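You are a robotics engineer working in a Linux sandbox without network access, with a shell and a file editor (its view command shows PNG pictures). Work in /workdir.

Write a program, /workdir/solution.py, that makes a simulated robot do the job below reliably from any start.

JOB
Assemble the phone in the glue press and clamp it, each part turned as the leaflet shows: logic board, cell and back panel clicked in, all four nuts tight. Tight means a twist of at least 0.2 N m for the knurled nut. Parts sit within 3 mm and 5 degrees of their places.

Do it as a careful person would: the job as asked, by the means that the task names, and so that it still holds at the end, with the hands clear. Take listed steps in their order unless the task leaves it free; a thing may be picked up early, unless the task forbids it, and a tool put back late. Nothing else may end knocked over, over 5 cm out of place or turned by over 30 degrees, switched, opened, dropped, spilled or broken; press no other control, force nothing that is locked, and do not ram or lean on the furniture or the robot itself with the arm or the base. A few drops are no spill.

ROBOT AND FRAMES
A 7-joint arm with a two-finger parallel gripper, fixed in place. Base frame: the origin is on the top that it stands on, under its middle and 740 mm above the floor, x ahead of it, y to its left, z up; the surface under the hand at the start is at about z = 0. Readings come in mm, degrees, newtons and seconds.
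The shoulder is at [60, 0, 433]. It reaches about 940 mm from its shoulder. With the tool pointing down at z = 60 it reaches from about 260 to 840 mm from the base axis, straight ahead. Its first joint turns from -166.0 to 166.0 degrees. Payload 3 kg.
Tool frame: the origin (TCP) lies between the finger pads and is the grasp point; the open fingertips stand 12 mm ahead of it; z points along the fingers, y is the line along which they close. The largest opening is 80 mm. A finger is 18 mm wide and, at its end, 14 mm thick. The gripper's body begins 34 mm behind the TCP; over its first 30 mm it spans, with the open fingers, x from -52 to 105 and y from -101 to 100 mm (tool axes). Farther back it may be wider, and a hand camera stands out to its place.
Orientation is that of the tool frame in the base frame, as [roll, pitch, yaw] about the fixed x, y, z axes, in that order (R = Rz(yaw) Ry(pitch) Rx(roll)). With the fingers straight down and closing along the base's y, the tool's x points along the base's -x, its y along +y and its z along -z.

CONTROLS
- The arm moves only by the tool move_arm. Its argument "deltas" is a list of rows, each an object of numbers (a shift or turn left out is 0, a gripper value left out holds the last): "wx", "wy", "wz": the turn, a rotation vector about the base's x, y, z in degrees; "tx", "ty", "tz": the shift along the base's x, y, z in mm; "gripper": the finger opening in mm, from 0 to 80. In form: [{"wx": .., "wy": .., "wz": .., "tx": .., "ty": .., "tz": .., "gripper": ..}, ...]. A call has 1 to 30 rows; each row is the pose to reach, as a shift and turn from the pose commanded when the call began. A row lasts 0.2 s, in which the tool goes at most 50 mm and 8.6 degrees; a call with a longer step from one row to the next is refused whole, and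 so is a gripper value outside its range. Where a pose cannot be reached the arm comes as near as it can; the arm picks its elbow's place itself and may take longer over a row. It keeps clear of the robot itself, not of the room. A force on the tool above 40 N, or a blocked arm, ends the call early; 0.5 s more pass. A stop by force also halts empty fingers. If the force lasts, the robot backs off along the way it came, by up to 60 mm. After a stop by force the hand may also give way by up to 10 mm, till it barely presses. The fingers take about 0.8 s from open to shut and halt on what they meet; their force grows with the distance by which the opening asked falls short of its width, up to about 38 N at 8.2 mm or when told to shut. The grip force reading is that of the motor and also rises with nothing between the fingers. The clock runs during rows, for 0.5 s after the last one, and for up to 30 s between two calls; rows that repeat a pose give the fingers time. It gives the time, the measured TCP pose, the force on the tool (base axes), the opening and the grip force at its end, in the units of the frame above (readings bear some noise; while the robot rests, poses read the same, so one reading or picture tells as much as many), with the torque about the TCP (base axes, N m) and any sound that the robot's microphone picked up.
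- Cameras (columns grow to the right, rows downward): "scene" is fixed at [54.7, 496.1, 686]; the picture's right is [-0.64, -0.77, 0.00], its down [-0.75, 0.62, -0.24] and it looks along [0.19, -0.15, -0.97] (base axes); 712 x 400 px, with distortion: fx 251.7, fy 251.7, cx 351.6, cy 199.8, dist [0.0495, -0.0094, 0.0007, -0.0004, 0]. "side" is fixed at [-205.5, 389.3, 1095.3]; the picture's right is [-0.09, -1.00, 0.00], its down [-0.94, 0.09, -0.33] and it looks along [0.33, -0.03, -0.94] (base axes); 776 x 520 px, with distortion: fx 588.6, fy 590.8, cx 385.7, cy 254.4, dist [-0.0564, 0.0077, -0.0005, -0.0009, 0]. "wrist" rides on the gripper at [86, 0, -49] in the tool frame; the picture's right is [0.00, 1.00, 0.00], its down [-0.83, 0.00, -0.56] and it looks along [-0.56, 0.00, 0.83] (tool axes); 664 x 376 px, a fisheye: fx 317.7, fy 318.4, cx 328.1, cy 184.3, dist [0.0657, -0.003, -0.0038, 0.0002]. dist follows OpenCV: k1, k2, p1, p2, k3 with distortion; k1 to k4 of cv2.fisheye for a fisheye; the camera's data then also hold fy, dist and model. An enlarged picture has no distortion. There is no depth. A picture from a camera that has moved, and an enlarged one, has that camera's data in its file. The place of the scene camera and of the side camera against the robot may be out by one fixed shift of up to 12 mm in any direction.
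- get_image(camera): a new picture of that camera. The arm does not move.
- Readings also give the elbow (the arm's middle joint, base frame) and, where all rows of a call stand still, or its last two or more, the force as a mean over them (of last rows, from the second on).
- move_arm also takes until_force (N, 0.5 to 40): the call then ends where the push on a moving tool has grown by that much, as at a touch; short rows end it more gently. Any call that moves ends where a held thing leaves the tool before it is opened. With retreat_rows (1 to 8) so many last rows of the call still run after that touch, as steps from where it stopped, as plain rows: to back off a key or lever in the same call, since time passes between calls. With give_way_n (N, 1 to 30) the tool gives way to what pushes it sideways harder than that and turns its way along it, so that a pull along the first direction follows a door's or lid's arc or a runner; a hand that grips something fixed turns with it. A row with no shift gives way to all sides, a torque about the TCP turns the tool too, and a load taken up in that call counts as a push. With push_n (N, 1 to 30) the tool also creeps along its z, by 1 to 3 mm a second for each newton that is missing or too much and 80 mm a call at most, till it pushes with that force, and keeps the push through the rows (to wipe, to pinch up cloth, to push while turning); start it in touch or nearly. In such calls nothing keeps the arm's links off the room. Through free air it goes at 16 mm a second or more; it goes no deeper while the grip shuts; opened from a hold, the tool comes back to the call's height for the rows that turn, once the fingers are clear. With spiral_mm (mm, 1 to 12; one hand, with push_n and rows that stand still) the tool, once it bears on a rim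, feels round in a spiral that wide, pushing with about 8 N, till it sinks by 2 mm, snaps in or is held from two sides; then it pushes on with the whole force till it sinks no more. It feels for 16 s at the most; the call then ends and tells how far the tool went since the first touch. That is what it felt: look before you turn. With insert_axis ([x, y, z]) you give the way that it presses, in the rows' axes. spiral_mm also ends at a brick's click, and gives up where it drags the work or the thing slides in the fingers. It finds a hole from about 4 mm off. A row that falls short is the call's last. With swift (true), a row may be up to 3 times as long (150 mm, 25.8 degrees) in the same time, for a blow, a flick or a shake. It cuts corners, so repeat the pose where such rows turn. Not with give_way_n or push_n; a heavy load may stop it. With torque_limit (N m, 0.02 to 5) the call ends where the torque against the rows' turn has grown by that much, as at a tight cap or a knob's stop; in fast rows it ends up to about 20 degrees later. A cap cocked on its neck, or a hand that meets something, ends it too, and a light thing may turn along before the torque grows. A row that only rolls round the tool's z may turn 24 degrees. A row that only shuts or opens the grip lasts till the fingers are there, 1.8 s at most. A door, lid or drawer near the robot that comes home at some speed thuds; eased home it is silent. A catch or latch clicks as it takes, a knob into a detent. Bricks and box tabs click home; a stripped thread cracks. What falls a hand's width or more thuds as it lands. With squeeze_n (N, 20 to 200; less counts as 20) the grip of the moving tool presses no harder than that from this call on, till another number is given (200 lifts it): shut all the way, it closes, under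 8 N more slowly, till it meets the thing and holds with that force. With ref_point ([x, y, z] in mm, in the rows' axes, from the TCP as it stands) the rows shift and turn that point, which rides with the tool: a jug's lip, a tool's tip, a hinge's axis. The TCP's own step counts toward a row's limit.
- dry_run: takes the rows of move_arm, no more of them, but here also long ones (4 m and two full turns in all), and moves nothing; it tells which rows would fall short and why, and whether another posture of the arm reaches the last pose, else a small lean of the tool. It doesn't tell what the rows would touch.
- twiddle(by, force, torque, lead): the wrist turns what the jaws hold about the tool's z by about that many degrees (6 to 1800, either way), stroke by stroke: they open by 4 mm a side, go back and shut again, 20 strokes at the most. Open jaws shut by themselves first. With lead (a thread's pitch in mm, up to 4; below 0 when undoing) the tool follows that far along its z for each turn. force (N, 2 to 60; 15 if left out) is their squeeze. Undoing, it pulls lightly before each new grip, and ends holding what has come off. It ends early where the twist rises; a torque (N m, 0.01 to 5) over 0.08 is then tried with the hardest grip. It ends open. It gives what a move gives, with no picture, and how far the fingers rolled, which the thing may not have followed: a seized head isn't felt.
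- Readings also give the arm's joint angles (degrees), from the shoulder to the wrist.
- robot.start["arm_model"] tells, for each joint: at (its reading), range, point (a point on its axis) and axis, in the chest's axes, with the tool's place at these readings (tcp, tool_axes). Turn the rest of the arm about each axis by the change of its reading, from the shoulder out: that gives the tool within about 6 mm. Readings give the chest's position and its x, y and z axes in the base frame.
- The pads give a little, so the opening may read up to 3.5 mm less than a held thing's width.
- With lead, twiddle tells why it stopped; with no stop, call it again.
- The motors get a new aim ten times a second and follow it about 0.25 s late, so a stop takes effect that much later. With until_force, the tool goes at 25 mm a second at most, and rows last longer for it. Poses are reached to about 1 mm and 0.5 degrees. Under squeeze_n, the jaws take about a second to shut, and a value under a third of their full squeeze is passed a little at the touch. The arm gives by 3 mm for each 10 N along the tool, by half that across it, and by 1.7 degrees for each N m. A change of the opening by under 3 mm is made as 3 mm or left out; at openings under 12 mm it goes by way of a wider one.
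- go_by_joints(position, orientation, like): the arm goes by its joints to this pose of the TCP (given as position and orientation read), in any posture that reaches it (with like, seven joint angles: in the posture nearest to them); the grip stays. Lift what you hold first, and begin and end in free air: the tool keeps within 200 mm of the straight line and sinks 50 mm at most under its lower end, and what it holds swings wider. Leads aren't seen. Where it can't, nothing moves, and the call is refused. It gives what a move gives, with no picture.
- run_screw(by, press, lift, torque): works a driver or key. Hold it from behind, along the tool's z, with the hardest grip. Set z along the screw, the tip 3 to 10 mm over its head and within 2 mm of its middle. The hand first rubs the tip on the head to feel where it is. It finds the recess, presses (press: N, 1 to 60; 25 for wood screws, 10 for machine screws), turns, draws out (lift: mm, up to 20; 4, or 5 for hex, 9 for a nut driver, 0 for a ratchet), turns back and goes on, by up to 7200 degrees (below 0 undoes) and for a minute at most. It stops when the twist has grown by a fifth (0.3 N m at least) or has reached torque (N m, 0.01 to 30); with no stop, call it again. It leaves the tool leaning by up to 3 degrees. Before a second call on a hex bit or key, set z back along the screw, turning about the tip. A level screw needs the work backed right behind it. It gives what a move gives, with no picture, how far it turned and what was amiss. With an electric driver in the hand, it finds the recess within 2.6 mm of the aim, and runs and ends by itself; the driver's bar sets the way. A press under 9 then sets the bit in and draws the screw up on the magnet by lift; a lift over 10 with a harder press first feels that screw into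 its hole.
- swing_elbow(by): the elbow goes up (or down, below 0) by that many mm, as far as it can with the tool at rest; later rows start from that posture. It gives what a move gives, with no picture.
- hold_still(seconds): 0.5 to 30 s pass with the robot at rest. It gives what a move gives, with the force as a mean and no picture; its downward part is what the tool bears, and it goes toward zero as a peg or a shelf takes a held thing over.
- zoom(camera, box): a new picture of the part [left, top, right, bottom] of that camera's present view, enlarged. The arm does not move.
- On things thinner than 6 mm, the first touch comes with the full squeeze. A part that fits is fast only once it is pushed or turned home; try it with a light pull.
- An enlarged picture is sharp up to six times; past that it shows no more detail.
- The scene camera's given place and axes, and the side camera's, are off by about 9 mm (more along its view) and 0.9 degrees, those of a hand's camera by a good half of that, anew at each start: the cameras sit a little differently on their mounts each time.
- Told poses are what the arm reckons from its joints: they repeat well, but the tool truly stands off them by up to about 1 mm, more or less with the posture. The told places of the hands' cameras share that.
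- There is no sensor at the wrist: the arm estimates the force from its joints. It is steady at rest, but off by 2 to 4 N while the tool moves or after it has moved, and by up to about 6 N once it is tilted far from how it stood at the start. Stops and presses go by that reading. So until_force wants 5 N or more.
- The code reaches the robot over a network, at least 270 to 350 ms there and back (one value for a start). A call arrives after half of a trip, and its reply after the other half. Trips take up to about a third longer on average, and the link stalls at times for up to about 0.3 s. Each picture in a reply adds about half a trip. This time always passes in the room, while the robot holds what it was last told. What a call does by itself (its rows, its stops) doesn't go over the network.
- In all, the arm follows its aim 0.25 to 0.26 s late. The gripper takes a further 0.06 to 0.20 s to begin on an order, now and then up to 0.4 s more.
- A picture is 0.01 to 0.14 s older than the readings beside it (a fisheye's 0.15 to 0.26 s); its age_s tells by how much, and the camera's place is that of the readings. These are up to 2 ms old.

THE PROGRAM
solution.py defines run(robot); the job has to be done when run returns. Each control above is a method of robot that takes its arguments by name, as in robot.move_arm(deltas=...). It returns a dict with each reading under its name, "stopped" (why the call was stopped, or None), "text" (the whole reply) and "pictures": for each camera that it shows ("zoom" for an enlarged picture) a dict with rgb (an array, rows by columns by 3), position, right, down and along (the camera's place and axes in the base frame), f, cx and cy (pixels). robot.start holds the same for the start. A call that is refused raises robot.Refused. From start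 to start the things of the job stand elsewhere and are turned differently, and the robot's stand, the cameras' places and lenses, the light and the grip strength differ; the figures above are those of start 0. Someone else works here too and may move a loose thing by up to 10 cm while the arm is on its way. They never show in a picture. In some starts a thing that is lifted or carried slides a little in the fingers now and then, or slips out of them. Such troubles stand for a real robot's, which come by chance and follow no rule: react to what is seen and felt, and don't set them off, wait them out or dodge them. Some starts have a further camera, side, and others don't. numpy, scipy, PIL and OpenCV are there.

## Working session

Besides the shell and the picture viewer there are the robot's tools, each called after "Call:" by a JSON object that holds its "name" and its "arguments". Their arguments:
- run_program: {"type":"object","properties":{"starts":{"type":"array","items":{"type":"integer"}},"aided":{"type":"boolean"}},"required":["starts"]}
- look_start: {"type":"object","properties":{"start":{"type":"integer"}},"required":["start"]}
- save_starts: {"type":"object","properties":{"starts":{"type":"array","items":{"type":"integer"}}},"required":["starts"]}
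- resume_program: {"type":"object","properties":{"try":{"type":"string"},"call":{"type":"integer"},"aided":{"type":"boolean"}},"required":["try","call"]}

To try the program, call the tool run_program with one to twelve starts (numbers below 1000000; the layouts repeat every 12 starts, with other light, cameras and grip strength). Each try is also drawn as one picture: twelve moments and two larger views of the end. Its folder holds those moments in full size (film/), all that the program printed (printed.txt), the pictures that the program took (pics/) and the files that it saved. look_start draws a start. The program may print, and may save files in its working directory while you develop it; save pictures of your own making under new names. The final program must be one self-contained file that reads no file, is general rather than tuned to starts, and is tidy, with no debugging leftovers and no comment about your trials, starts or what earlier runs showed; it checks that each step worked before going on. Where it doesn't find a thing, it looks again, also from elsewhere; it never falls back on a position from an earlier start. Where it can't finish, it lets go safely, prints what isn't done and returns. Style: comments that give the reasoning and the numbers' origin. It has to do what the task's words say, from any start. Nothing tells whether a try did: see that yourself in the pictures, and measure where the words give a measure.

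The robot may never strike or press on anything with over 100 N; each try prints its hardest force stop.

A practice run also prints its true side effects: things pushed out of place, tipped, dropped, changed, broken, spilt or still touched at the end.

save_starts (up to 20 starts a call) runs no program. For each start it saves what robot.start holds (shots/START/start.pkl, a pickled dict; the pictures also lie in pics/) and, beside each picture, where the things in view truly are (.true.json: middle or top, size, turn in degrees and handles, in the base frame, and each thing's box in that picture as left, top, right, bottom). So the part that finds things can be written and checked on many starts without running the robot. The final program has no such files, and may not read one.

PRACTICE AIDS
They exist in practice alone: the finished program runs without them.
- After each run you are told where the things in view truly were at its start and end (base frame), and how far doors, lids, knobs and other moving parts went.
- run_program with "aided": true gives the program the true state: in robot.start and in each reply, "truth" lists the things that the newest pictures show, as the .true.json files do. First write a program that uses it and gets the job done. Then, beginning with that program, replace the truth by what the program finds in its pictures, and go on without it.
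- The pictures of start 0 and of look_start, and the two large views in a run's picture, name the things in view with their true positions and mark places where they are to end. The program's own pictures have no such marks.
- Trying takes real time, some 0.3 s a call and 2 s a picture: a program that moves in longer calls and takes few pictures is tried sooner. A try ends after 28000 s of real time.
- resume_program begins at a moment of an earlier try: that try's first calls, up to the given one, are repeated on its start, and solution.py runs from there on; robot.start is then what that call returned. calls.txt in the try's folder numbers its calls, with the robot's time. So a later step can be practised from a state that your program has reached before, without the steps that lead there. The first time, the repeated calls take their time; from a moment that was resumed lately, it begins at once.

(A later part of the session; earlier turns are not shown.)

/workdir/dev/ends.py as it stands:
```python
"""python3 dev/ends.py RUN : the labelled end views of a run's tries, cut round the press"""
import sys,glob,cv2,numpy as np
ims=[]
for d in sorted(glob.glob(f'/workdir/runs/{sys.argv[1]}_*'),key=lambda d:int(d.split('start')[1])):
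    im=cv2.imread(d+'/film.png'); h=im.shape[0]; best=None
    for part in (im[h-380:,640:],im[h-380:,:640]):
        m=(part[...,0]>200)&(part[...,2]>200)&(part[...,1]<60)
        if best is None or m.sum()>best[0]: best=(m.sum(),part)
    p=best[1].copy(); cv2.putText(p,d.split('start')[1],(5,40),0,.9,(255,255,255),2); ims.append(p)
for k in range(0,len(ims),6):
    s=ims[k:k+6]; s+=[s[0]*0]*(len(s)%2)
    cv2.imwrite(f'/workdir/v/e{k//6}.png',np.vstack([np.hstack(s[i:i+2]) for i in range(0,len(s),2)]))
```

Call:
{"name": "run_program", "arguments": {"starts": [108,109,110,111,112,113,114,115,116,117,118,119]}}

```text
start 108: the program ran to its end; ended at 2195 s after 1075 calls; force stops 0; side effects: none; picture: runs/042_start108/film.png
truly, at the start (base frame, mm): phone chassis middle [252.0, 654.0, 20.0], turned -77.0 degrees; rear camera middle [97.0, 659.0, 18.0], turned -77.0 degrees; buzzer motor middle [111.0, 600.0, 18.0], turned -77.0 degrees; ringer speaker middle [151.0, 671.0, 18.0], turned -77.0 degrees; port board middle [169.0, 614.0, 18.0], turned -77.0 degrees; pressure plate middle [351.0, 190.0, 21.0], turned -90.0 degrees; clamp bar middle [228.0, 230.0, 21.0], turned -90.0 degrees; clamp bar middle [228.0, 160.0, 21.0], turned -90.0 degrees; stop sleeve middle [326.0, -76.0, 12.0], turned 137.0 degrees; stop sleeve middle [296.0, 285.0, 12.0], turned 148.0 degrees; stop sleeve middle [299.0, 123.0, 20.0], turned 136.0 degrees; stop sleeve middle [65.0, 328.0, 12.0], turned 145.0 degrees; logic board middle [86.0, 728.0, 18.0], turned -77.0 degrees; pouch cell middle [79.0, 803.0, 18.0], turned -77.0 degrees; back panel middle [216.0, 809.0, 17.0], turned -77.0 degrees; knurled nut middle [51.0, 241.0, 7.0], turned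 12.0 degrees
truly, at the end (base frame, mm): phone chassis middle [231.0, 400.0, 19.0], turned -90.0 degrees; rear camera middle [250.0, 453.0, 20.0], turned -90.0 degrees; buzzer motor middle [250.0, 435.0, 20.0], turned -90.0 degrees; ringer speaker middle [214.0, 349.0, 20.0], turned -90.0 degrees; port board middle [242.0, 349.0, 20.0], turned -90.0 degrees; pressure plate middle [231.0, 400.0, 30.0], turned -90.0 degrees; clamp bar middle [232.0, 439.0, 40.0], turned -90.0 degrees; clamp bar middle [230.0, 362.0, 40.0], turned -90.0 degrees; stop sleeve middle [185.0, 438.0, 24.0], turned -124.0 degrees; stop sleeve middle [278.0, 438.0, 24.0], turned 28.0 degrees; stop sleeve middle [278.0, 362.0, 24.0], turned -155.0 degrees; stop sleeve middle [184.0, 362.0, 24.0], turned -74.0 degrees; logic board middle [223.0, 443.0, 20.0], turned -90.0 degrees; pouch cell middle [231.0, 392.0, 20.0], turned -90.0 degrees; back panel middle [231.0, 400.0, 24.0], turned -90.0 degrees; knurled nut middle [278.0, 362.0, 52.0], turned -58.0 degrees
nut in its place: the fingers did not shut on it
nut in its place: it is not where it was seen
Done.

start 109: the program ran to its end; ended at 2327 s after 1123 calls; force stops 0; side effects: none; picture: runs/042_start109/film.png
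truly, at the start (base frame, mm): phone chassis middle [682.0, 224.0, 20.0], turned -138.0 degrees; rear camera middle [611.0, 363.0, 18.0], turned -138.0 degrees; buzzer motor middle [567.0, 323.0, 18.0], turned -138.0 degrees; ringer speaker middle [648.0, 322.0, 18.0], turned -138.0 degrees; port board middle [607.0, 278.0, 18.0], turned -138.0 degrees; pressure plate middle [383.0, -114.0, 21.0], turned -135.0 degrees; clamp bar middle [324.0, 2.0, 21.0], turned -135.0 degrees; clamp bar middle [274.0, -48.0, 21.0], turned -135.0 degrees; stop sleeve middle [308.0, -391.0, 12.0], turned -63.0 degrees; stop sleeve middle [324.0, -354.0, 12.0], turned 73.0 degrees; stop sleeve middle [225.0, -216.0, 20.0], turned 83.0 degrees; stop sleeve middle [509.0, -56.0, 12.0], turned 39.0 degrees; logic board middle [667.0, 406.0, 18.0], turned -138.0 degrees; pouch cell middle [729.0, 448.0, 18.0], turned -138.0 degrees; back panel middle [801.0, 331.0, 17.0], turned -138.0 degrees; knurled nut middle [374.0, 216.0, 7.0], turned 47.0 degrees
truly, at the end (base frame, mm): phone chassis middle [446.0, 119.0, 19.0], turned -135.0 degrees; rear camera middle [497.0, 143.0, 20.0], turned -135.0 degrees; buzzer motor middle [485.0, 130.0, 20.0], turned -135.0 degrees; ringer speaker middle [398.0, 95.0, 20.0], turned -135.0 degrees; port board middle [418.0, 75.0, 20.0], turned -136.0 degrees; pressure plate middle [445.0, 120.0, 30.0], turned -135.0 degrees; clamp bar middle [473.0, 147.0, 40.0], turned -135.0 degrees; clamp bar middle [419.0, 94.0, 40.0], turned -135.0 degrees; stop sleeve middle [441.0, 180.0, 24.0], turned -23.0 degrees; stop sleeve middle [386.0, 126.0, 24.0], turned 162.0 degrees; stop sleeve middle [453.0, 59.0, 24.0], turned -173.0 degrees; stop sleeve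 middle [506.0, 113.0, 24.0], turned -130.0 degrees; logic board middle [471.0, 155.0, 20.0], turned -135.0 degrees; pouch cell middle [441.0, 114.0, 20.0], turned -135.0 degrees; back panel middle [446.0, 119.0, 24.0], turned -135.0 degrees; knurled nut middle [440.0, 180.0, 52.0], turned 43.0 degrees
nut in its place: it has slipped out of the fingers
nut in its place: it has to be taken another way
nut in its place: it has slipped out of the fingers
nut in its place: it has to be taken another way
Done.

start 110: the program ran to its end; ended at 2240 s after 1117 calls; force stops 1, the hardest at 40 N; side effects: none; picture: runs/042_start110/film.png
truly, at the start (base frame, mm): phone chassis middle [652.0, -318.0, 20.0], turned -174.0 degrees; rear camera middle [675.0, -165.0, 18.0], turned -174.0 degrees; buzzer motor middle [616.0, -171.0, 18.0], turned -174.0 degrees; ringer speaker middle [681.0, -219.0, 18.0], turned -174.0 degrees; port board middle [622.0, -231.0, 18.0], turned -174.0 degrees; pressure plate middle [240.0, -351.0, 21.0], turned 180.0 degrees; clamp bar middle [280.0, -228.0, 21.0], turned 180.0 degrees; clamp bar middle [210.0, -228.0, 21.0], turned 180.0 degrees; stop sleeve middle [391.0, -130.0, 12.0], turned 85.0 degrees; stop sleeve middle [113.0, -368.0, 20.0], turned 128.0 degrees; stop sleeve middle [384.0, -80.0, 12.0], turned 74.0 degrees; stop sleeve middle [193.0, -539.0, 12.0], turned -15.0 degrees; logic board middle [745.0, -162.0, 18.0], turned -174.0 degrees; pouch cell middle [821.0, -164.0, 18.0], turned -174.0 degrees; back panel middle [811.0, -301.0, 17.0], turned -174.0 degrees; knurled nut middle [211.0, -423.0, 7.0], turned 32.0 degrees
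truly, at the end (base frame, mm): phone chassis middle [450.0, -231.0, 19.0], turned 180.0 degrees; rear camera middle [504.0, -251.0, 21.0], turned 180.0 degrees; buzzer motor middle [485.0, -251.0, 20.0], turned 180.0 degrees; ringer speaker middle [399.0, -215.0, 20.0], turned -180.0 degrees; port board middle [399.0, -243.0, 20.0], turned 179.0 degrees; pressure plate middle [449.0, -231.0, 30.0], turned 180.0 degrees; clamp bar middle [489.0, -232.0, 40.0], turned 180.0 degrees; clamp bar middle [412.0, -231.0, 40.0], turned 180.0 degrees; stop sleeve middle [488.0, -184.0, 24.0], turned -114.0 degrees; stop sleeve middle [413.0, -184.0, 24.0], turned 78.0 degrees; stop sleeve middle [412.0, -279.0, 24.0], turned -105.0 degrees; stop sleeve middle [488.0, -278.0, 24.0], turned 75.0 degrees; logic board middle [493.0, -224.0, 20.0], turned -180.0 degrees; pouch cell middle [443.0, -231.0, 20.0], turned 180.0 degrees; back panel middle [450.0, -231.0, 24.0], turned 180.0 degrees; knurled nut middle [412.0, -278.0, 51.0], turned 146.0 degrees
speaker in its place: it has slipped out of the fingers
Done.

start 111: the program ran to its end; ended at 2382 s after 1131 calls; force stops 1, the hardest at 40 N; side effects: none; picture: runs/042_start111/film.png
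truly, at the start (base frame, mm): phone chassis middle [616.0, 286.0, 20.0], turned -146.0 degrees; rear camera middle [567.0, 433.0, 18.0], turned -146.0 degrees; buzzer motor middle [517.0, 400.0, 18.0], turned -146.0 degrees; ringer speaker middle [597.0, 387.0, 18.0], turned -146.0 degrees; port board middle [550.0, 350.0, 18.0], turned -146.0 degrees; pressure plate middle [383.0, -114.0, 21.0], turned -135.0 degrees; clamp bar middle [324.0, 2.0, 21.0], turned -135.0 degrees; clamp bar middle [274.0, -48.0, 21.0], turned -135.0 degrees; stop sleeve middle [349.0, 204.0, 12.0], turned -115.0 degrees; stop sleeve middle [415.0, -351.0, 12.0], turned 114.0 degrees; stop sleeve middle [517.0, -71.0, 12.0], turned 146.0 degrees; stop sleeve middle [221.0, -69.0, 20.0], turned 25.0 degrees; logic board middle [628.0, 468.0, 18.0], turned -146.0 degrees; pouch cell middle [696.0, 501.0, 18.0], turned -146.0 degrees; back panel middle [750.0, 374.0, 17.0], turned -146.0 degrees; knurled nut middle [158.0, -316.0, 7.0], turned 125.0 degrees
truly, at the end (base frame, mm): phone chassis middle [446.0, 119.0, 19.0], turned -135.0 degrees; rear camera middle [498.0, 142.0, 20.0], turned -135.0 degrees; buzzer motor middle [485.0, 130.0, 20.0], turned -135.0 degrees; ringer speaker middle [399.0, 95.0, 20.0], turned -134.0 degrees; port board middle [418.0, 75.0, 20.0], turned -135.0 degrees; pressure plate middle [446.0, 119.0, 30.0], turned -135.0 degrees; clamp bar middle [473.0, 147.0, 40.0], turned -135.0 degrees; clamp bar middle [419.0, 93.0, 40.0], turned -135.0 degrees; stop sleeve middle [439.0, 180.0, 24.0], turned -145.0 degrees; stop sleeve middle [386.0, 127.0, 24.0], turned -126.0 degrees; stop sleeve middle [507.0, 113.0, 24.0], turned 166.0 degrees; stop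 sleeve middle [452.0, 60.0, 24.0], turned -35.0 degrees; logic board middle [471.0, 155.0, 20.0], turned -135.0 degrees; pouch cell middle [441.0, 114.0, 20.0], turned -135.0 degrees; back panel middle [446.0, 119.0, 24.0], turned -135.0 degrees; knurled nut middle [386.0, 126.0, 51.0], turned -104.0 degrees
camera in its place: it has slipped out of the fingers
cell in its place: it is not where it was seen
back panel in its place: it has slipped out of the fingers
back panel in its place: it had to be dragged clear
sleeve in its place: no free route was found
sleeve in its place: it is not where it was seen
Done.

start 112: the program ran to its end; ended at 1991 s after 1015 calls; force stops 1, the hardest at 40 N; side effects: none; picture: runs/042_start112/film.png
truly, at the start (base frame, mm): phone chassis middle [657.0, -341.0, 20.0], turned -159.0 degrees; rear camera middle [641.0, -186.0, 18.0], turned -159.0 degrees; buzzer motor middle [585.0, -207.0, 18.0], turned -159.0 degrees; ringer speaker middle [660.0, -237.0, 18.0], turned -159.0 degrees; port board middle [606.0, -263.0, 18.0], turned -159.0 degrees; pressure plate middle [161.0, -348.0, 21.0], turned 180.0 degrees; clamp bar middle [202.0, -226.0, 21.0], turned 180.0 degrees; clamp bar middle [132.0, -225.0, 21.0], turned 180.0 degrees; stop sleeve middle [274.0, -124.0, 12.0], turned 56.0 degrees; stop sleeve middle [169.0, -425.0, 12.0], turned -84.0 degrees; stop sleeve middle [413.0, -364.0, 12.0], turned -153.0 degrees; stop sleeve middle [342.0, -418.0, 12.0], turned -36.0 degrees; logic board middle [708.0, -166.0, 18.0], turned -159.0 degrees; pouch cell middle [782.0, -149.0, 18.0], turned -159.0 degrees; back panel middle [806.0, -284.0, 17.0], turned -159.0 degrees; knurled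 nut middle [213.0, -74.0, 7.0], turned 2.0 degrees
truly, at the end (base frame, mm): phone chassis middle [400.0, -231.0, 19.0], turned 180.0 degrees; rear camera middle [453.0, -251.0, 20.0], turned 180.0 degrees; buzzer motor middle [435.0, -251.0, 20.0], turned 180.0 degrees; ringer speaker middle [349.0, -215.0, 20.0], turned -179.0 degrees; port board middle [349.0, -242.0, 20.0], turned 180.0 degrees; pressure plate middle [400.0, -231.0, 30.0], turned 180.0 degrees; clamp bar middle [439.0, -231.0, 40.0], turned 180.0 degrees; clamp bar middle [362.0, -230.0, 40.0], turned 180.0 degrees; stop sleeve middle [361.0, -278.0, 24.0], turned 6.0 degrees; stop sleeve middle [438.0, -184.0, 24.0], turned 126.0 degrees; stop sleeve middle [362.0, -184.0, 24.0], turned -133.0 degrees; stop sleeve middle [439.0, -278.0, 24.0], turned -35.0 degrees; logic board middle [443.0, -224.0, 20.0], turned -180.0 degrees; pouch cell middle [393.0, -231.0, 20.0], turned 180.0 degrees; back panel middle [400.0, -231.0, 24.0], turned 180.0 degrees; knurled nut middle [362.0, -278.0, 51.0], turned -100.0 degrees
Done.

start 113: the program ran to its end; ended at 2264 s after 1134 calls; force stops 0; side effects: none; picture: runs/042_start113/film.png
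truly, at the start (base frame, mm): phone chassis middle [723.0, 246.0, 20.0], turned -114.0 degrees; rear camera middle [602.0, 344.0, 18.0], turned -114.0 degrees; buzzer motor middle [578.0, 289.0, 18.0], turned -114.0 degrees; ringer speaker middle [653.0, 321.0, 18.0], turned -114.0 degrees; port board middle [633.0, 265.0, 18.0], turned -114.0 degrees; pressure plate middle [386.0, -116.0, 21.0], turned -136.0 degrees; clamp bar middle [329.0, 1.0, 21.0], turned -136.0 degrees; clamp bar middle [279.0, -48.0, 21.0], turned -136.0 degrees; stop sleeve middle [396.0, -222.0, 12.0], turned 25.0 degrees; stop sleeve middle [165.0, 48.0, 12.0], turned -55.0 degrees; stop sleeve middle [269.0, -84.0, 20.0], turned 42.0 degrees; stop sleeve middle [289.0, -141.0, 20.0], turned -154.0 degrees; logic board middle [636.0, 406.0, 18.0], turned -114.0 degrees; pouch cell middle [676.0, 470.0, 18.0], turned -114.0 degrees; back panel middle [788.0, 392.0, 17.0], turned -114.0 degrees; knurled nut middle [239.0, 136.0, 7.0], turned -165.0 degrees
truly, at the end (base frame, mm): phone chassis middle [446.0, 120.0, 19.0], turned -135.0 degrees; rear camera middle [497.0, 143.0, 20.0], turned -135.0 degrees; buzzer motor middle [484.0, 130.0, 20.0], turned -135.0 degrees; ringer speaker middle [399.0, 95.0, 20.0], turned -135.0 degrees; port board middle [418.0, 75.0, 20.0], turned -135.0 degrees; pressure plate middle [446.0, 120.0, 30.0], turned -135.0 degrees; clamp bar middle [473.0, 146.0, 40.0], turned -135.0 degrees; clamp bar middle [419.0, 94.0, 40.0], turned -135.0 degrees; stop sleeve middle [506.0, 114.0, 24.0], turned -86.0 degrees; stop sleeve middle [452.0, 60.0, 24.0], turned -85.0 degrees; stop sleeve middle [440.0, 180.0, 24.0], turned -14.0 degrees; stop sleeve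 middle [386.0, 125.0, 24.0], turned -100.0 degrees; logic board middle [471.0, 156.0, 20.0], turned -135.0 degrees; pouch cell middle [440.0, 114.0, 20.0], turned -135.0 degrees; back panel middle [446.0, 120.0, 24.0], turned -135.0 degrees; knurled nut middle [440.0, 180.0, 51.0], turned 154.0 degrees
buzzer in its place: it is not where it was seen
Done.

start 114: the program ran to its end; ended at 2153 s after 1029 calls; force stops 2, the hardest at 40 N; side effects: none; picture: runs/042_start114/film.png
truly, at the start (base frame, mm): phone chassis middle [723.0, 216.0, 20.0], turned -111.0 degrees; rear camera middle [598.0, 307.0, 18.0], turned -111.0 degrees; buzzer motor middle [576.0, 252.0, 18.0], turned -111.0 degrees; ringer speaker middle [649.0, 287.0, 18.0], turned -111.0 degrees; port board middle [632.0, 230.0, 18.0], turned -111.0 degrees; pressure plate middle [380.0, -97.0, 21.0], turned -133.0 degrees; clamp bar middle [317.0, 16.0, 21.0], turned -133.0 degrees; clamp bar middle [269.0, -35.0, 21.0], turned -133.0 degrees; stop sleeve middle [494.0, -50.0, 12.0], turned -67.0 degrees; stop sleeve middle [444.0, -171.0, 12.0], turned -44.0 degrees; stop sleeve middle [476.0, -5.0, 12.0], turned -92.0 degrees; stop sleeve middle [167.0, -271.0, 12.0], turned -39.0 degrees; logic board middle [628.0, 371.0, 18.0], turned -111.0 degrees; pouch cell middle [664.0, 437.0, 18.0], turned -111.0 degrees; back panel middle [781.0, 365.0, 17.0], turned -111.0 degrees; knurled nut middle [282.0, -206.0, 15.0], turned 157.0 degrees
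truly, at the end (base frame, mm): phone chassis middle [446.0, 120.0, 19.0], turned -135.0 degrees; rear camera middle [497.0, 143.0, 20.0], turned -135.0 degrees; buzzer motor middle [484.0, 131.0, 20.0], turned -135.0 degrees; ringer speaker middle [399.0, 95.0, 20.0], turned -135.0 degrees; port board middle [418.0, 76.0, 20.0], turned -135.0 degrees; pressure plate middle [446.0, 119.0, 30.0], turned -135.0 degrees; clamp bar middle [472.0, 147.0, 40.0], turned -135.0 degrees; clamp bar middle [419.0, 93.0, 40.0], turned -135.0 degrees; stop sleeve middle [386.0, 127.0, 24.0], turned 104.0 degrees; stop sleeve middle [440.0, 180.0, 24.0], turned -44.0 degrees; stop sleeve middle [507.0, 114.0, 24.0], turned -131.0 degrees; stop sleeve middle [452.0, 59.0, 24.0], turned -100.0 degrees; logic board middle [471.0, 156.0, 20.0], turned -135.0 degrees; pouch cell middle [441.0, 115.0, 20.0], turned -135.0 degrees; back panel middle [446.0, 120.0, 24.0], turned -135.0 degrees; knurled nut middle [506.0, 113.0, 52.0], turned 160.0 degrees
Done.

start 115: the program ran to its end; ended at 2282 s after 1129 calls; force stops 3, the hardest at 40 N; side effects: none; picture: runs/042_start115/film.png
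truly, at the start (base frame, mm): phone chassis middle [369.0, 43.0, 20.0], turned -93.0 degrees; rear camera middle [221.0, 92.0, 18.0], turned -93.0 degrees; buzzer motor middle [218.0, 32.0, 18.0], turned -93.0 degrees; ringer speaker middle [276.0, 89.0, 18.0], turned -93.0 degrees; port board middle [278.0, 28.0, 18.0], turned -93.0 degrees; pressure plate middle [256.0, -460.0, 21.0], turned -105.0 degrees; clamp bar middle [147.0, -390.0, 21.0], turned -105.0 degrees; clamp bar middle [129.0, -458.0, 21.0], turned -105.0 degrees; stop sleeve middle [412.0, -558.0, 12.0], turned 34.0 degrees; stop sleeve middle [392.0, -244.0, 12.0], turned 152.0 degrees; stop sleeve middle [328.0, -296.0, 12.0], turned 104.0 degrees; stop sleeve middle [181.0, -434.0, 20.0], turned 59.0 degrees; logic board middle [230.0, 161.0, 18.0], turned -93.0 degrees; pouch cell middle [245.0, 236.0, 18.0], turned -93.0 degrees; back panel middle [378.0, 203.0, 17.0], turned -93.0 degrees; knurled nut middle [418.0, -705.0, 7.0], turned -102.0 degrees
truly, at the end (base frame, mm): phone chassis middle [231.0, -200.0, 19.0], turned -90.0 degrees; rear camera middle [251.0, -147.0, 20.0], turned -90.0 degrees; buzzer motor middle [251.0, -165.0, 20.0], turned -90.0 degrees; ringer speaker middle [215.0, -250.0, 20.0], turned -90.0 degrees; port board middle [243.0, -251.0, 20.0], turned -90.0 degrees; pressure plate middle [231.0, -199.0, 30.0], turned -90.0 degrees; clamp bar middle [230.0, -238.0, 40.0], turned -90.0 degrees; clamp bar middle [231.0, -162.0, 40.0], turned 90.0 degrees; stop sleeve middle [278.0, -238.0, 24.0], turned 174.0 degrees; stop sleeve middle [185.0, -238.0, 24.0], turned -167.0 degrees; stop sleeve middle [278.0, -162.0, 24.0], turned 163.0 degrees; stop sleeve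 middle [185.0, -161.0, 24.0], turned 139.0 degrees; logic board middle [223.0, -157.0, 20.0], turned -90.0 degrees; pouch cell middle [231.0, -208.0, 20.0], turned -90.0 degrees; back panel middle [231.0, -200.0, 24.0], turned -90.0 degrees; knurled nut middle [184.0, -238.0, 51.0], turned 56.0 degrees
bar in its place: it has slipped out of the fingers
bar in its place: it had to be dragged clear
bar in its place: it had to be dragged clear
Done.

start 116: the program ran to its end; ended at 2448 s after 1245 calls; force stops 4, the hardest at 50 N; side effects: none; picture: runs/042_start116/film.png
truly, at the start (base frame, mm): phone chassis middle [371.0, 118.0, 20.0], turned -80.0 degrees; rear camera middle [216.0, 133.0, 18.0], turned -80.0 degrees; buzzer motor middle [226.0, 73.0, 18.0], turned -80.0 degrees; ringer speaker middle [271.0, 142.0, 18.0], turned -80.0 degrees; port board middle [285.0, 83.0, 18.0], turned -80.0 degrees; pressure plate middle [241.0, -304.0, 21.0], turned -95.0 degrees; clamp bar middle [122.0, -254.0, 21.0], turned -95.0 degrees; clamp bar middle [116.0, -323.0, 21.0], turned -95.0 degrees; stop sleeve middle [404.0, -514.0, 12.0], turned -70.0 degrees; stop sleeve middle [412.0, -65.0, 12.0], turned -33.0 degrees; stop sleeve middle [497.0, -519.0, 12.0], turned 47.0 degrees; stop sleeve middle [239.0, -388.0, 20.0], turned -140.0 degrees; logic board middle [210.0, 202.0, 18.0], turned -80.0 degrees; pouch cell middle [207.0, 278.0, 18.0], turned -80.0 degrees; back panel middle [344.0, 276.0, 17.0], turned -80.0 degrees; knurled nut middle [318.0, -543.0, 7.0], turned 177.0 degrees
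truly, at the end (base frame, mm): phone chassis middle [231.0, -100.0, 19.0], turned -90.0 degrees; rear camera middle [250.0, -47.0, 20.0], turned -89.0 degrees; buzzer motor middle [250.0, -64.0, 20.0], turned -89.0 degrees; ringer speaker middle [215.0, -150.0, 20.0], turned -90.0 degrees; port board middle [242.0, -150.0, 20.0], turned -91.0 degrees; pressure plate middle [231.0, -100.0, 30.0], turned -90.0 degrees; clamp bar middle [230.0, -62.0, 40.0], turned -90.0 degrees; clamp bar middle [230.0, -138.0, 40.0], turned -90.0 degrees; stop sleeve middle [184.0, -138.0, 24.0], turned 21.0 degrees; stop sleeve middle [279.0, -138.0, 24.0], turned -34.0 degrees; stop sleeve middle [279.0, -62.0, 24.0], turned 46.0 degrees; stop sleeve middle [184.0, -61.0, 24.0], turned -92.0 degrees; logic board middle [223.0, -57.0, 20.0], turned -90.0 degrees; pouch cell middle [231.0, -107.0, 20.0], turned -90.0 degrees; back panel middle [231.0, -100.0, 24.0], turned -90.0 degrees; knurled nut middle [184.0, -62.0, 51.0], turned -66.0 degrees
chassis in its place: it has to be taken another way
Done.

start 117: the program ran to its end; ended at 2139 s after 1100 calls; force stops 1, the hardest at 40 N; side effects: none; picture: runs/042_start117/film.png
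truly, at the start (base frame, mm): phone chassis middle [713.0, -267.0, 20.0], turned -166.0 degrees; rear camera middle [716.0, -112.0, 18.0], turned -166.0 degrees; buzzer motor middle [658.0, -126.0, 18.0], turned -166.0 degrees; ringer speaker middle [729.0, -165.0, 18.0], turned -166.0 degrees; port board middle [672.0, -184.0, 18.0], turned -166.0 degrees; pressure plate middle [240.0, -351.0, 21.0], turned 180.0 degrees; clamp bar middle [280.0, -228.0, 21.0], turned 180.0 degrees; clamp bar middle [210.0, -228.0, 21.0], turned 180.0 degrees; stop sleeve middle [466.0, -385.0, 12.0], turned -150.0 degrees; stop sleeve middle [495.0, -83.0, 12.0], turned 56.0 degrees; stop sleeve middle [-36.0, -203.0, 12.0], turned 164.0 degrees; stop sleeve middle [515.0, -350.0, 12.0], turned -122.0 degrees; logic board middle [785.0, -100.0, 18.0], turned -166.0 degrees; pouch cell middle [860.0, -92.0, 18.0], turned -166.0 degrees; back panel middle [868.0, -229.0, 17.0], turned -166.0 degrees; knurled nut middle [18.0, -520.0, 7.0], turned -76.0 degrees
truly, at the end (base frame, mm): phone chassis middle [450.0, -231.0, 19.0], turned -180.0 degrees; rear camera middle [503.0, -251.0, 20.0], turned -180.0 degrees; buzzer motor middle [485.0, -251.0, 20.0], turned -180.0 degrees; ringer speaker middle [399.0, -215.0, 20.0], turned -180.0 degrees; port board middle [399.0, -243.0, 20.0], turned 180.0 degrees; pressure plate middle [450.0, -231.0, 30.0], turned 180.0 degrees; clamp bar middle [488.0, -231.0, 40.0], turned 179.0 degrees; clamp bar middle [412.0, -231.0, 40.0], turned 180.0 degrees; stop sleeve middle [488.0, -184.0, 24.0], turned -100.0 degrees; stop sleeve middle [488.0, -278.0, 24.0], turned -165.0 degrees; stop sleeve middle [412.0, -278.0, 24.0], turned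 154.0 degrees; stop sleeve middle [411.0, -184.0, 24.0], turned -102.0 degrees; logic board middle [493.0, -223.0, 20.0], turned -180.0 degrees; pouch cell middle [442.0, -231.0, 20.0], turned -180.0 degrees; back panel middle [450.0, -231.0, 24.0], turned 180.0 degrees; knurled nut middle [488.0, -278.0, 51.0], turned 172.0 degrees
back panel in its place: it does not lie in its seat
Done.

start 118: the program ran to its end; ended at 2458 s after 1175 calls; force stops 1, the hardest at 40 N; side effects: none; picture: runs/042_start118/film.png
truly, at the start (base frame, mm): phone chassis middle [646.0, -262.0, 20.0], turned 177.0 degrees; rear camera middle [692.0, -114.0, 18.0], turned 177.0 degrees; buzzer motor middle [633.0, -112.0, 18.0], turned 177.0 degrees; ringer speaker middle [690.0, -169.0, 18.0], turned 177.0 degrees; port board middle [630.0, -171.0, 18.0], turned 177.0 degrees; pressure plate middle [200.0, -338.0, 21.0], turned 178.0 degrees; clamp bar middle [244.0, -216.0, 21.0], turned 178.0 degrees; clamp bar middle [174.0, -214.0, 21.0], turned 178.0 degrees; stop sleeve middle [342.0, -329.0, 12.0], turned 112.0 degrees; stop sleeve middle [337.0, -286.0, 12.0], turned 37.0 degrees; stop sleeve middle [379.0, -377.0, 12.0], turned 62.0 degrees; stop sleeve middle [133.0, -195.0, 20.0], turned 44.0 degrees; logic board middle [762.0, -123.0, 18.0], turned 177.0 degrees; pouch cell middle [837.0, -136.0, 18.0], turned 177.0 degrees; back panel middle [805.0, -270.0, 17.0], turned 177.0 degrees; knurled nut middle [295.0, -81.0, 7.0], turned -39.0 degrees
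truly, at the end (base frame, mm): phone chassis middle [450.0, -231.0, 19.0], turned 180.0 degrees; rear camera middle [503.0, -251.0, 20.0], turned -180.0 degrees; buzzer motor middle [485.0, -251.0, 20.0], turned 180.0 degrees; ringer speaker middle [399.0, -215.0, 20.0], turned -179.0 degrees; port board middle [400.0, -242.0, 20.0], turned -178.0 degrees; pressure plate middle [450.0, -232.0, 30.0], turned 180.0 degrees; clamp bar middle [488.0, -231.0, 40.0], turned -180.0 degrees; clamp bar middle [412.0, -231.0, 40.0], turned -180.0 degrees; stop sleeve middle [412.0, -185.0, 24.0], turned 115.0 degrees; stop sleeve middle [489.0, -184.0, 24.0], turned 75.0 degrees; stop sleeve middle [488.0, -278.0, 24.0], turned 93.0 degrees; stop sleeve middle [412.0, -278.0, 24.0], turned 24.0 degrees; logic board middle [493.0, -224.0, 20.0], turned -180.0 degrees; pouch cell middle [443.0, -231.0, 20.0], turned -180.0 degrees; back panel middle [450.0, -231.0, 24.0], turned -180.0 degrees; knurled nut middle [412.0, -278.0, 51.0], turned -90.0 degrees
port board in its place: it has slipped out of the fingers
sleeve in its place: the fingers did not shut on it
sleeve in its place: it is not where it was seen
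Done.

start 119: the program ran to its end; ended at 2074 s after 1016 calls; force stops 0; side effects: none; picture: runs/042_start119/film.png
truly, at the start (base frame, mm): phone chassis middle [608.0, 250.0, 20.0], turned -135.0 degrees; rear camera middle [530.0, 385.0, 18.0], turned -135.0 degrees; buzzer motor middle [488.0, 342.0, 18.0], turned -135.0 degrees; ringer speaker middle [569.0, 346.0, 18.0], turned -135.0 degrees; port board middle [530.0, 300.0, 18.0], turned -135.0 degrees; pressure plate middle [383.0, -114.0, 21.0], turned -135.0 degrees; clamp bar middle [324.0, 1.0, 21.0], turned -135.0 degrees; clamp bar middle [274.0, -48.0, 21.0], turned -135.0 degrees; stop sleeve middle [313.0, 144.0, 12.0], turned -78.0 degrees; stop sleeve middle [404.0, -166.0, 12.0], turned 12.0 degrees; stop sleeve middle [523.0, 2.0, 12.0], turned 21.0 degrees; stop sleeve middle [315.0, 60.0, 20.0], turned -103.0 degrees; logic board middle [583.0, 431.0, 18.0], turned -135.0 degrees; pouch cell middle [644.0, 476.0, 18.0], turned -135.0 degrees; back panel middle [721.0, 363.0, 17.0], turned -135.0 degrees; knurled nut middle [276.0, -290.0, 8.0], turned -54.0 degrees
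truly, at the end (base frame, mm): phone chassis middle [447.0, 120.0, 19.0], turned -135.0 degrees; rear camera middle [498.0, 143.0, 20.0], turned -135.0 degrees; buzzer motor middle [485.0, 130.0, 20.0], turned -135.0 degrees; ringer speaker middle [400.0, 95.0, 20.0], turned -135.0 degrees; port board middle [419.0, 76.0, 20.0], turned -135.0 degrees; pressure plate middle [446.0, 120.0, 30.0], turned -135.0 degrees; clamp bar middle [473.0, 146.0, 40.0], turned -135.0 degrees; clamp bar middle [419.0, 93.0, 40.0], turned -135.0 degrees; stop sleeve middle [507.0, 113.0, 24.0], turned 72.0 degrees; stop sleeve middle [440.0, 180.0, 24.0], turned 2.0 degrees; stop sleeve middle [386.0, 127.0, 24.0], turned -120.0 degrees; stop sleeve middle [452.0, 60.0, 24.0], turned 18.0 degrees; logic board middle [472.0, 156.0, 20.0], turned -135.0 degrees; pouch cell middle [441.0, 114.0, 20.0], turned -135.0 degrees; back panel middle [447.0, 120.0, 24.0], turned -135.0 degrees; knurled nut middle [506.0, 113.0, 52.0], turned -32.0 degrees
Done.
```

```bash
cd /workdir && md5sum solution.py && wc -l solution.py && python3 dev/ends.py 042 && ls -la v/e0.png v/e1.png
```

```text
5241d30eef060a9fc0629494ef478d6f  solution.py
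2451 solution.py
-rw-r--r-- 1 agent agent 1542680 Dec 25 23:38 v/e0.png
-rw-r--r-- 1 agent agent 1592649 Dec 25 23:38 v/e1.png
```

View /workdir/v/e0.png

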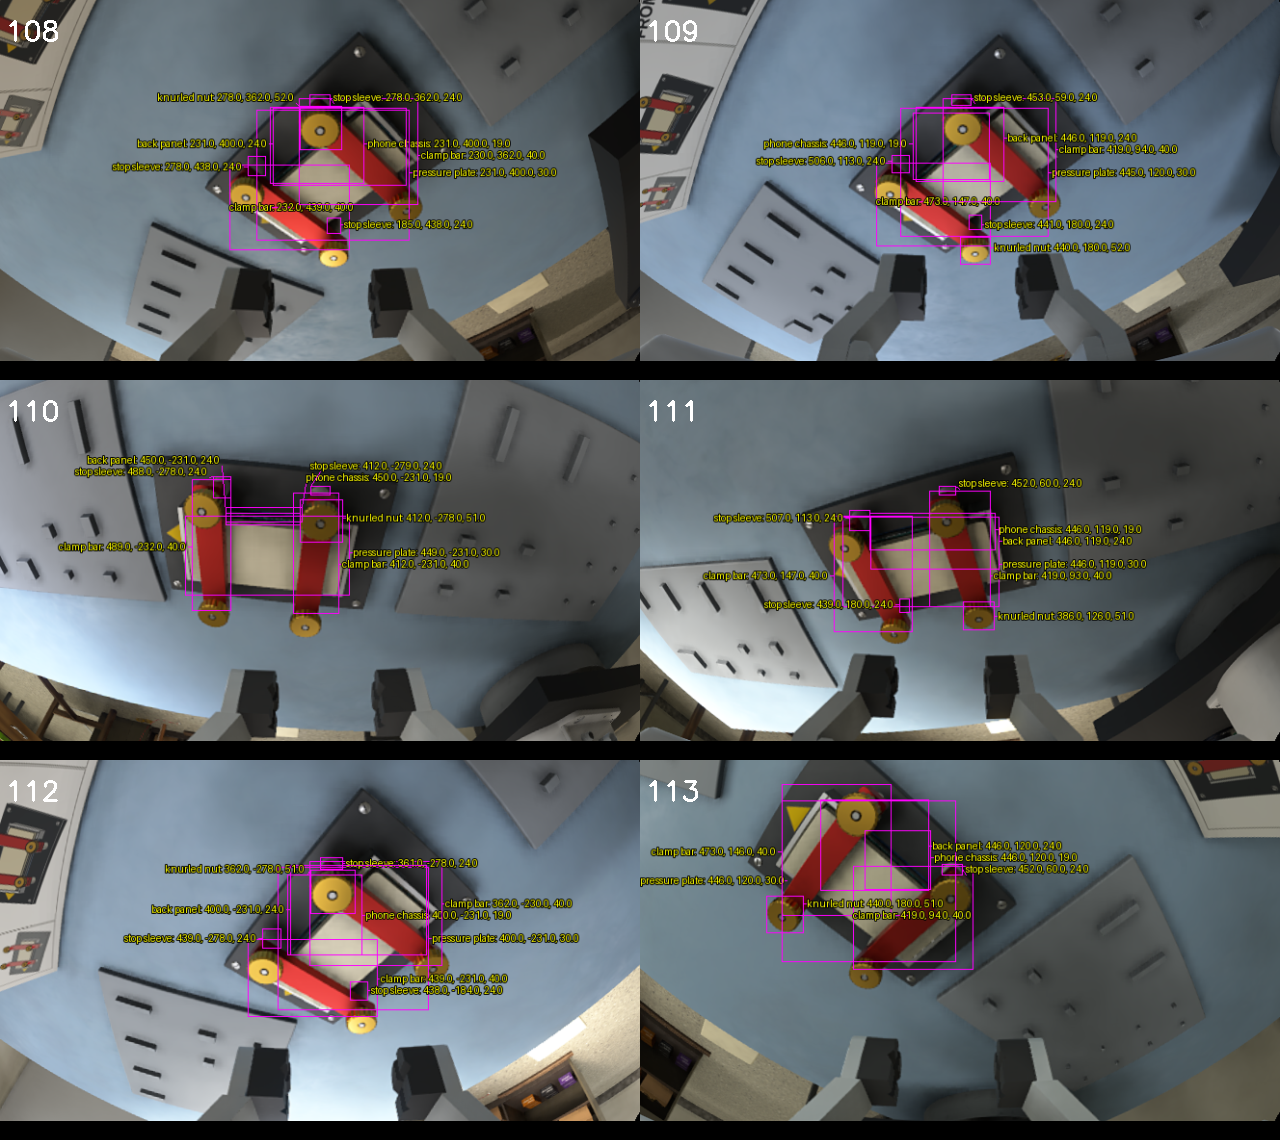

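View /workdir/v/e1.png

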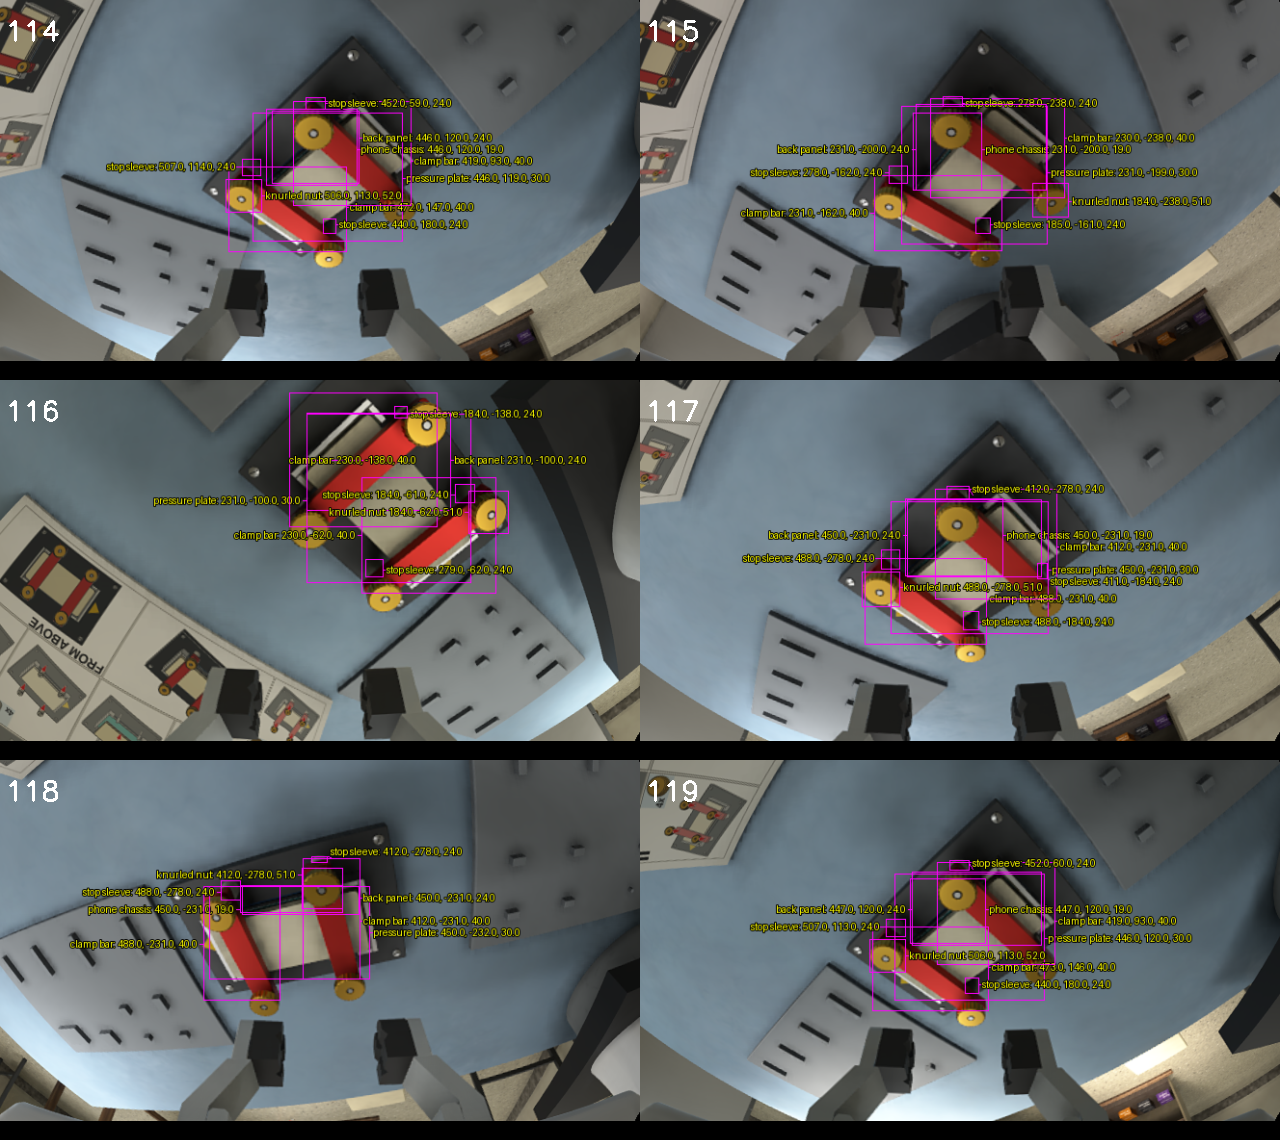

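```bash
cd /workdir && python3 -m py_compile solution.py && echo compiled; grep -nE "^(import|from) " solution.py; echo ---; grep -nE "open\(|imread|imwrite|np\.load|np\.save|pickle|truth|\.json|TODO|DEBUG|debug" solution.py | head; echo ---; grep -niE "start [0-9]+|run 0[0-9]+|trial|earlier run|practice" solution.py | head; md5sum solution.py
```

```text
compiled
8:from collections import namedtuple
9:from functools import lru_cache
11:import cv2
12:import numpy as np
13:from scipy import fft
14:from scipy.optimize import least_squares
15:from scipy.sparse.csgraph import dijkstra
16:from scipy.spatial.transform import Rotation
---
---
5241d30eef060a9fc0629494ef478d6f  solution.py
```

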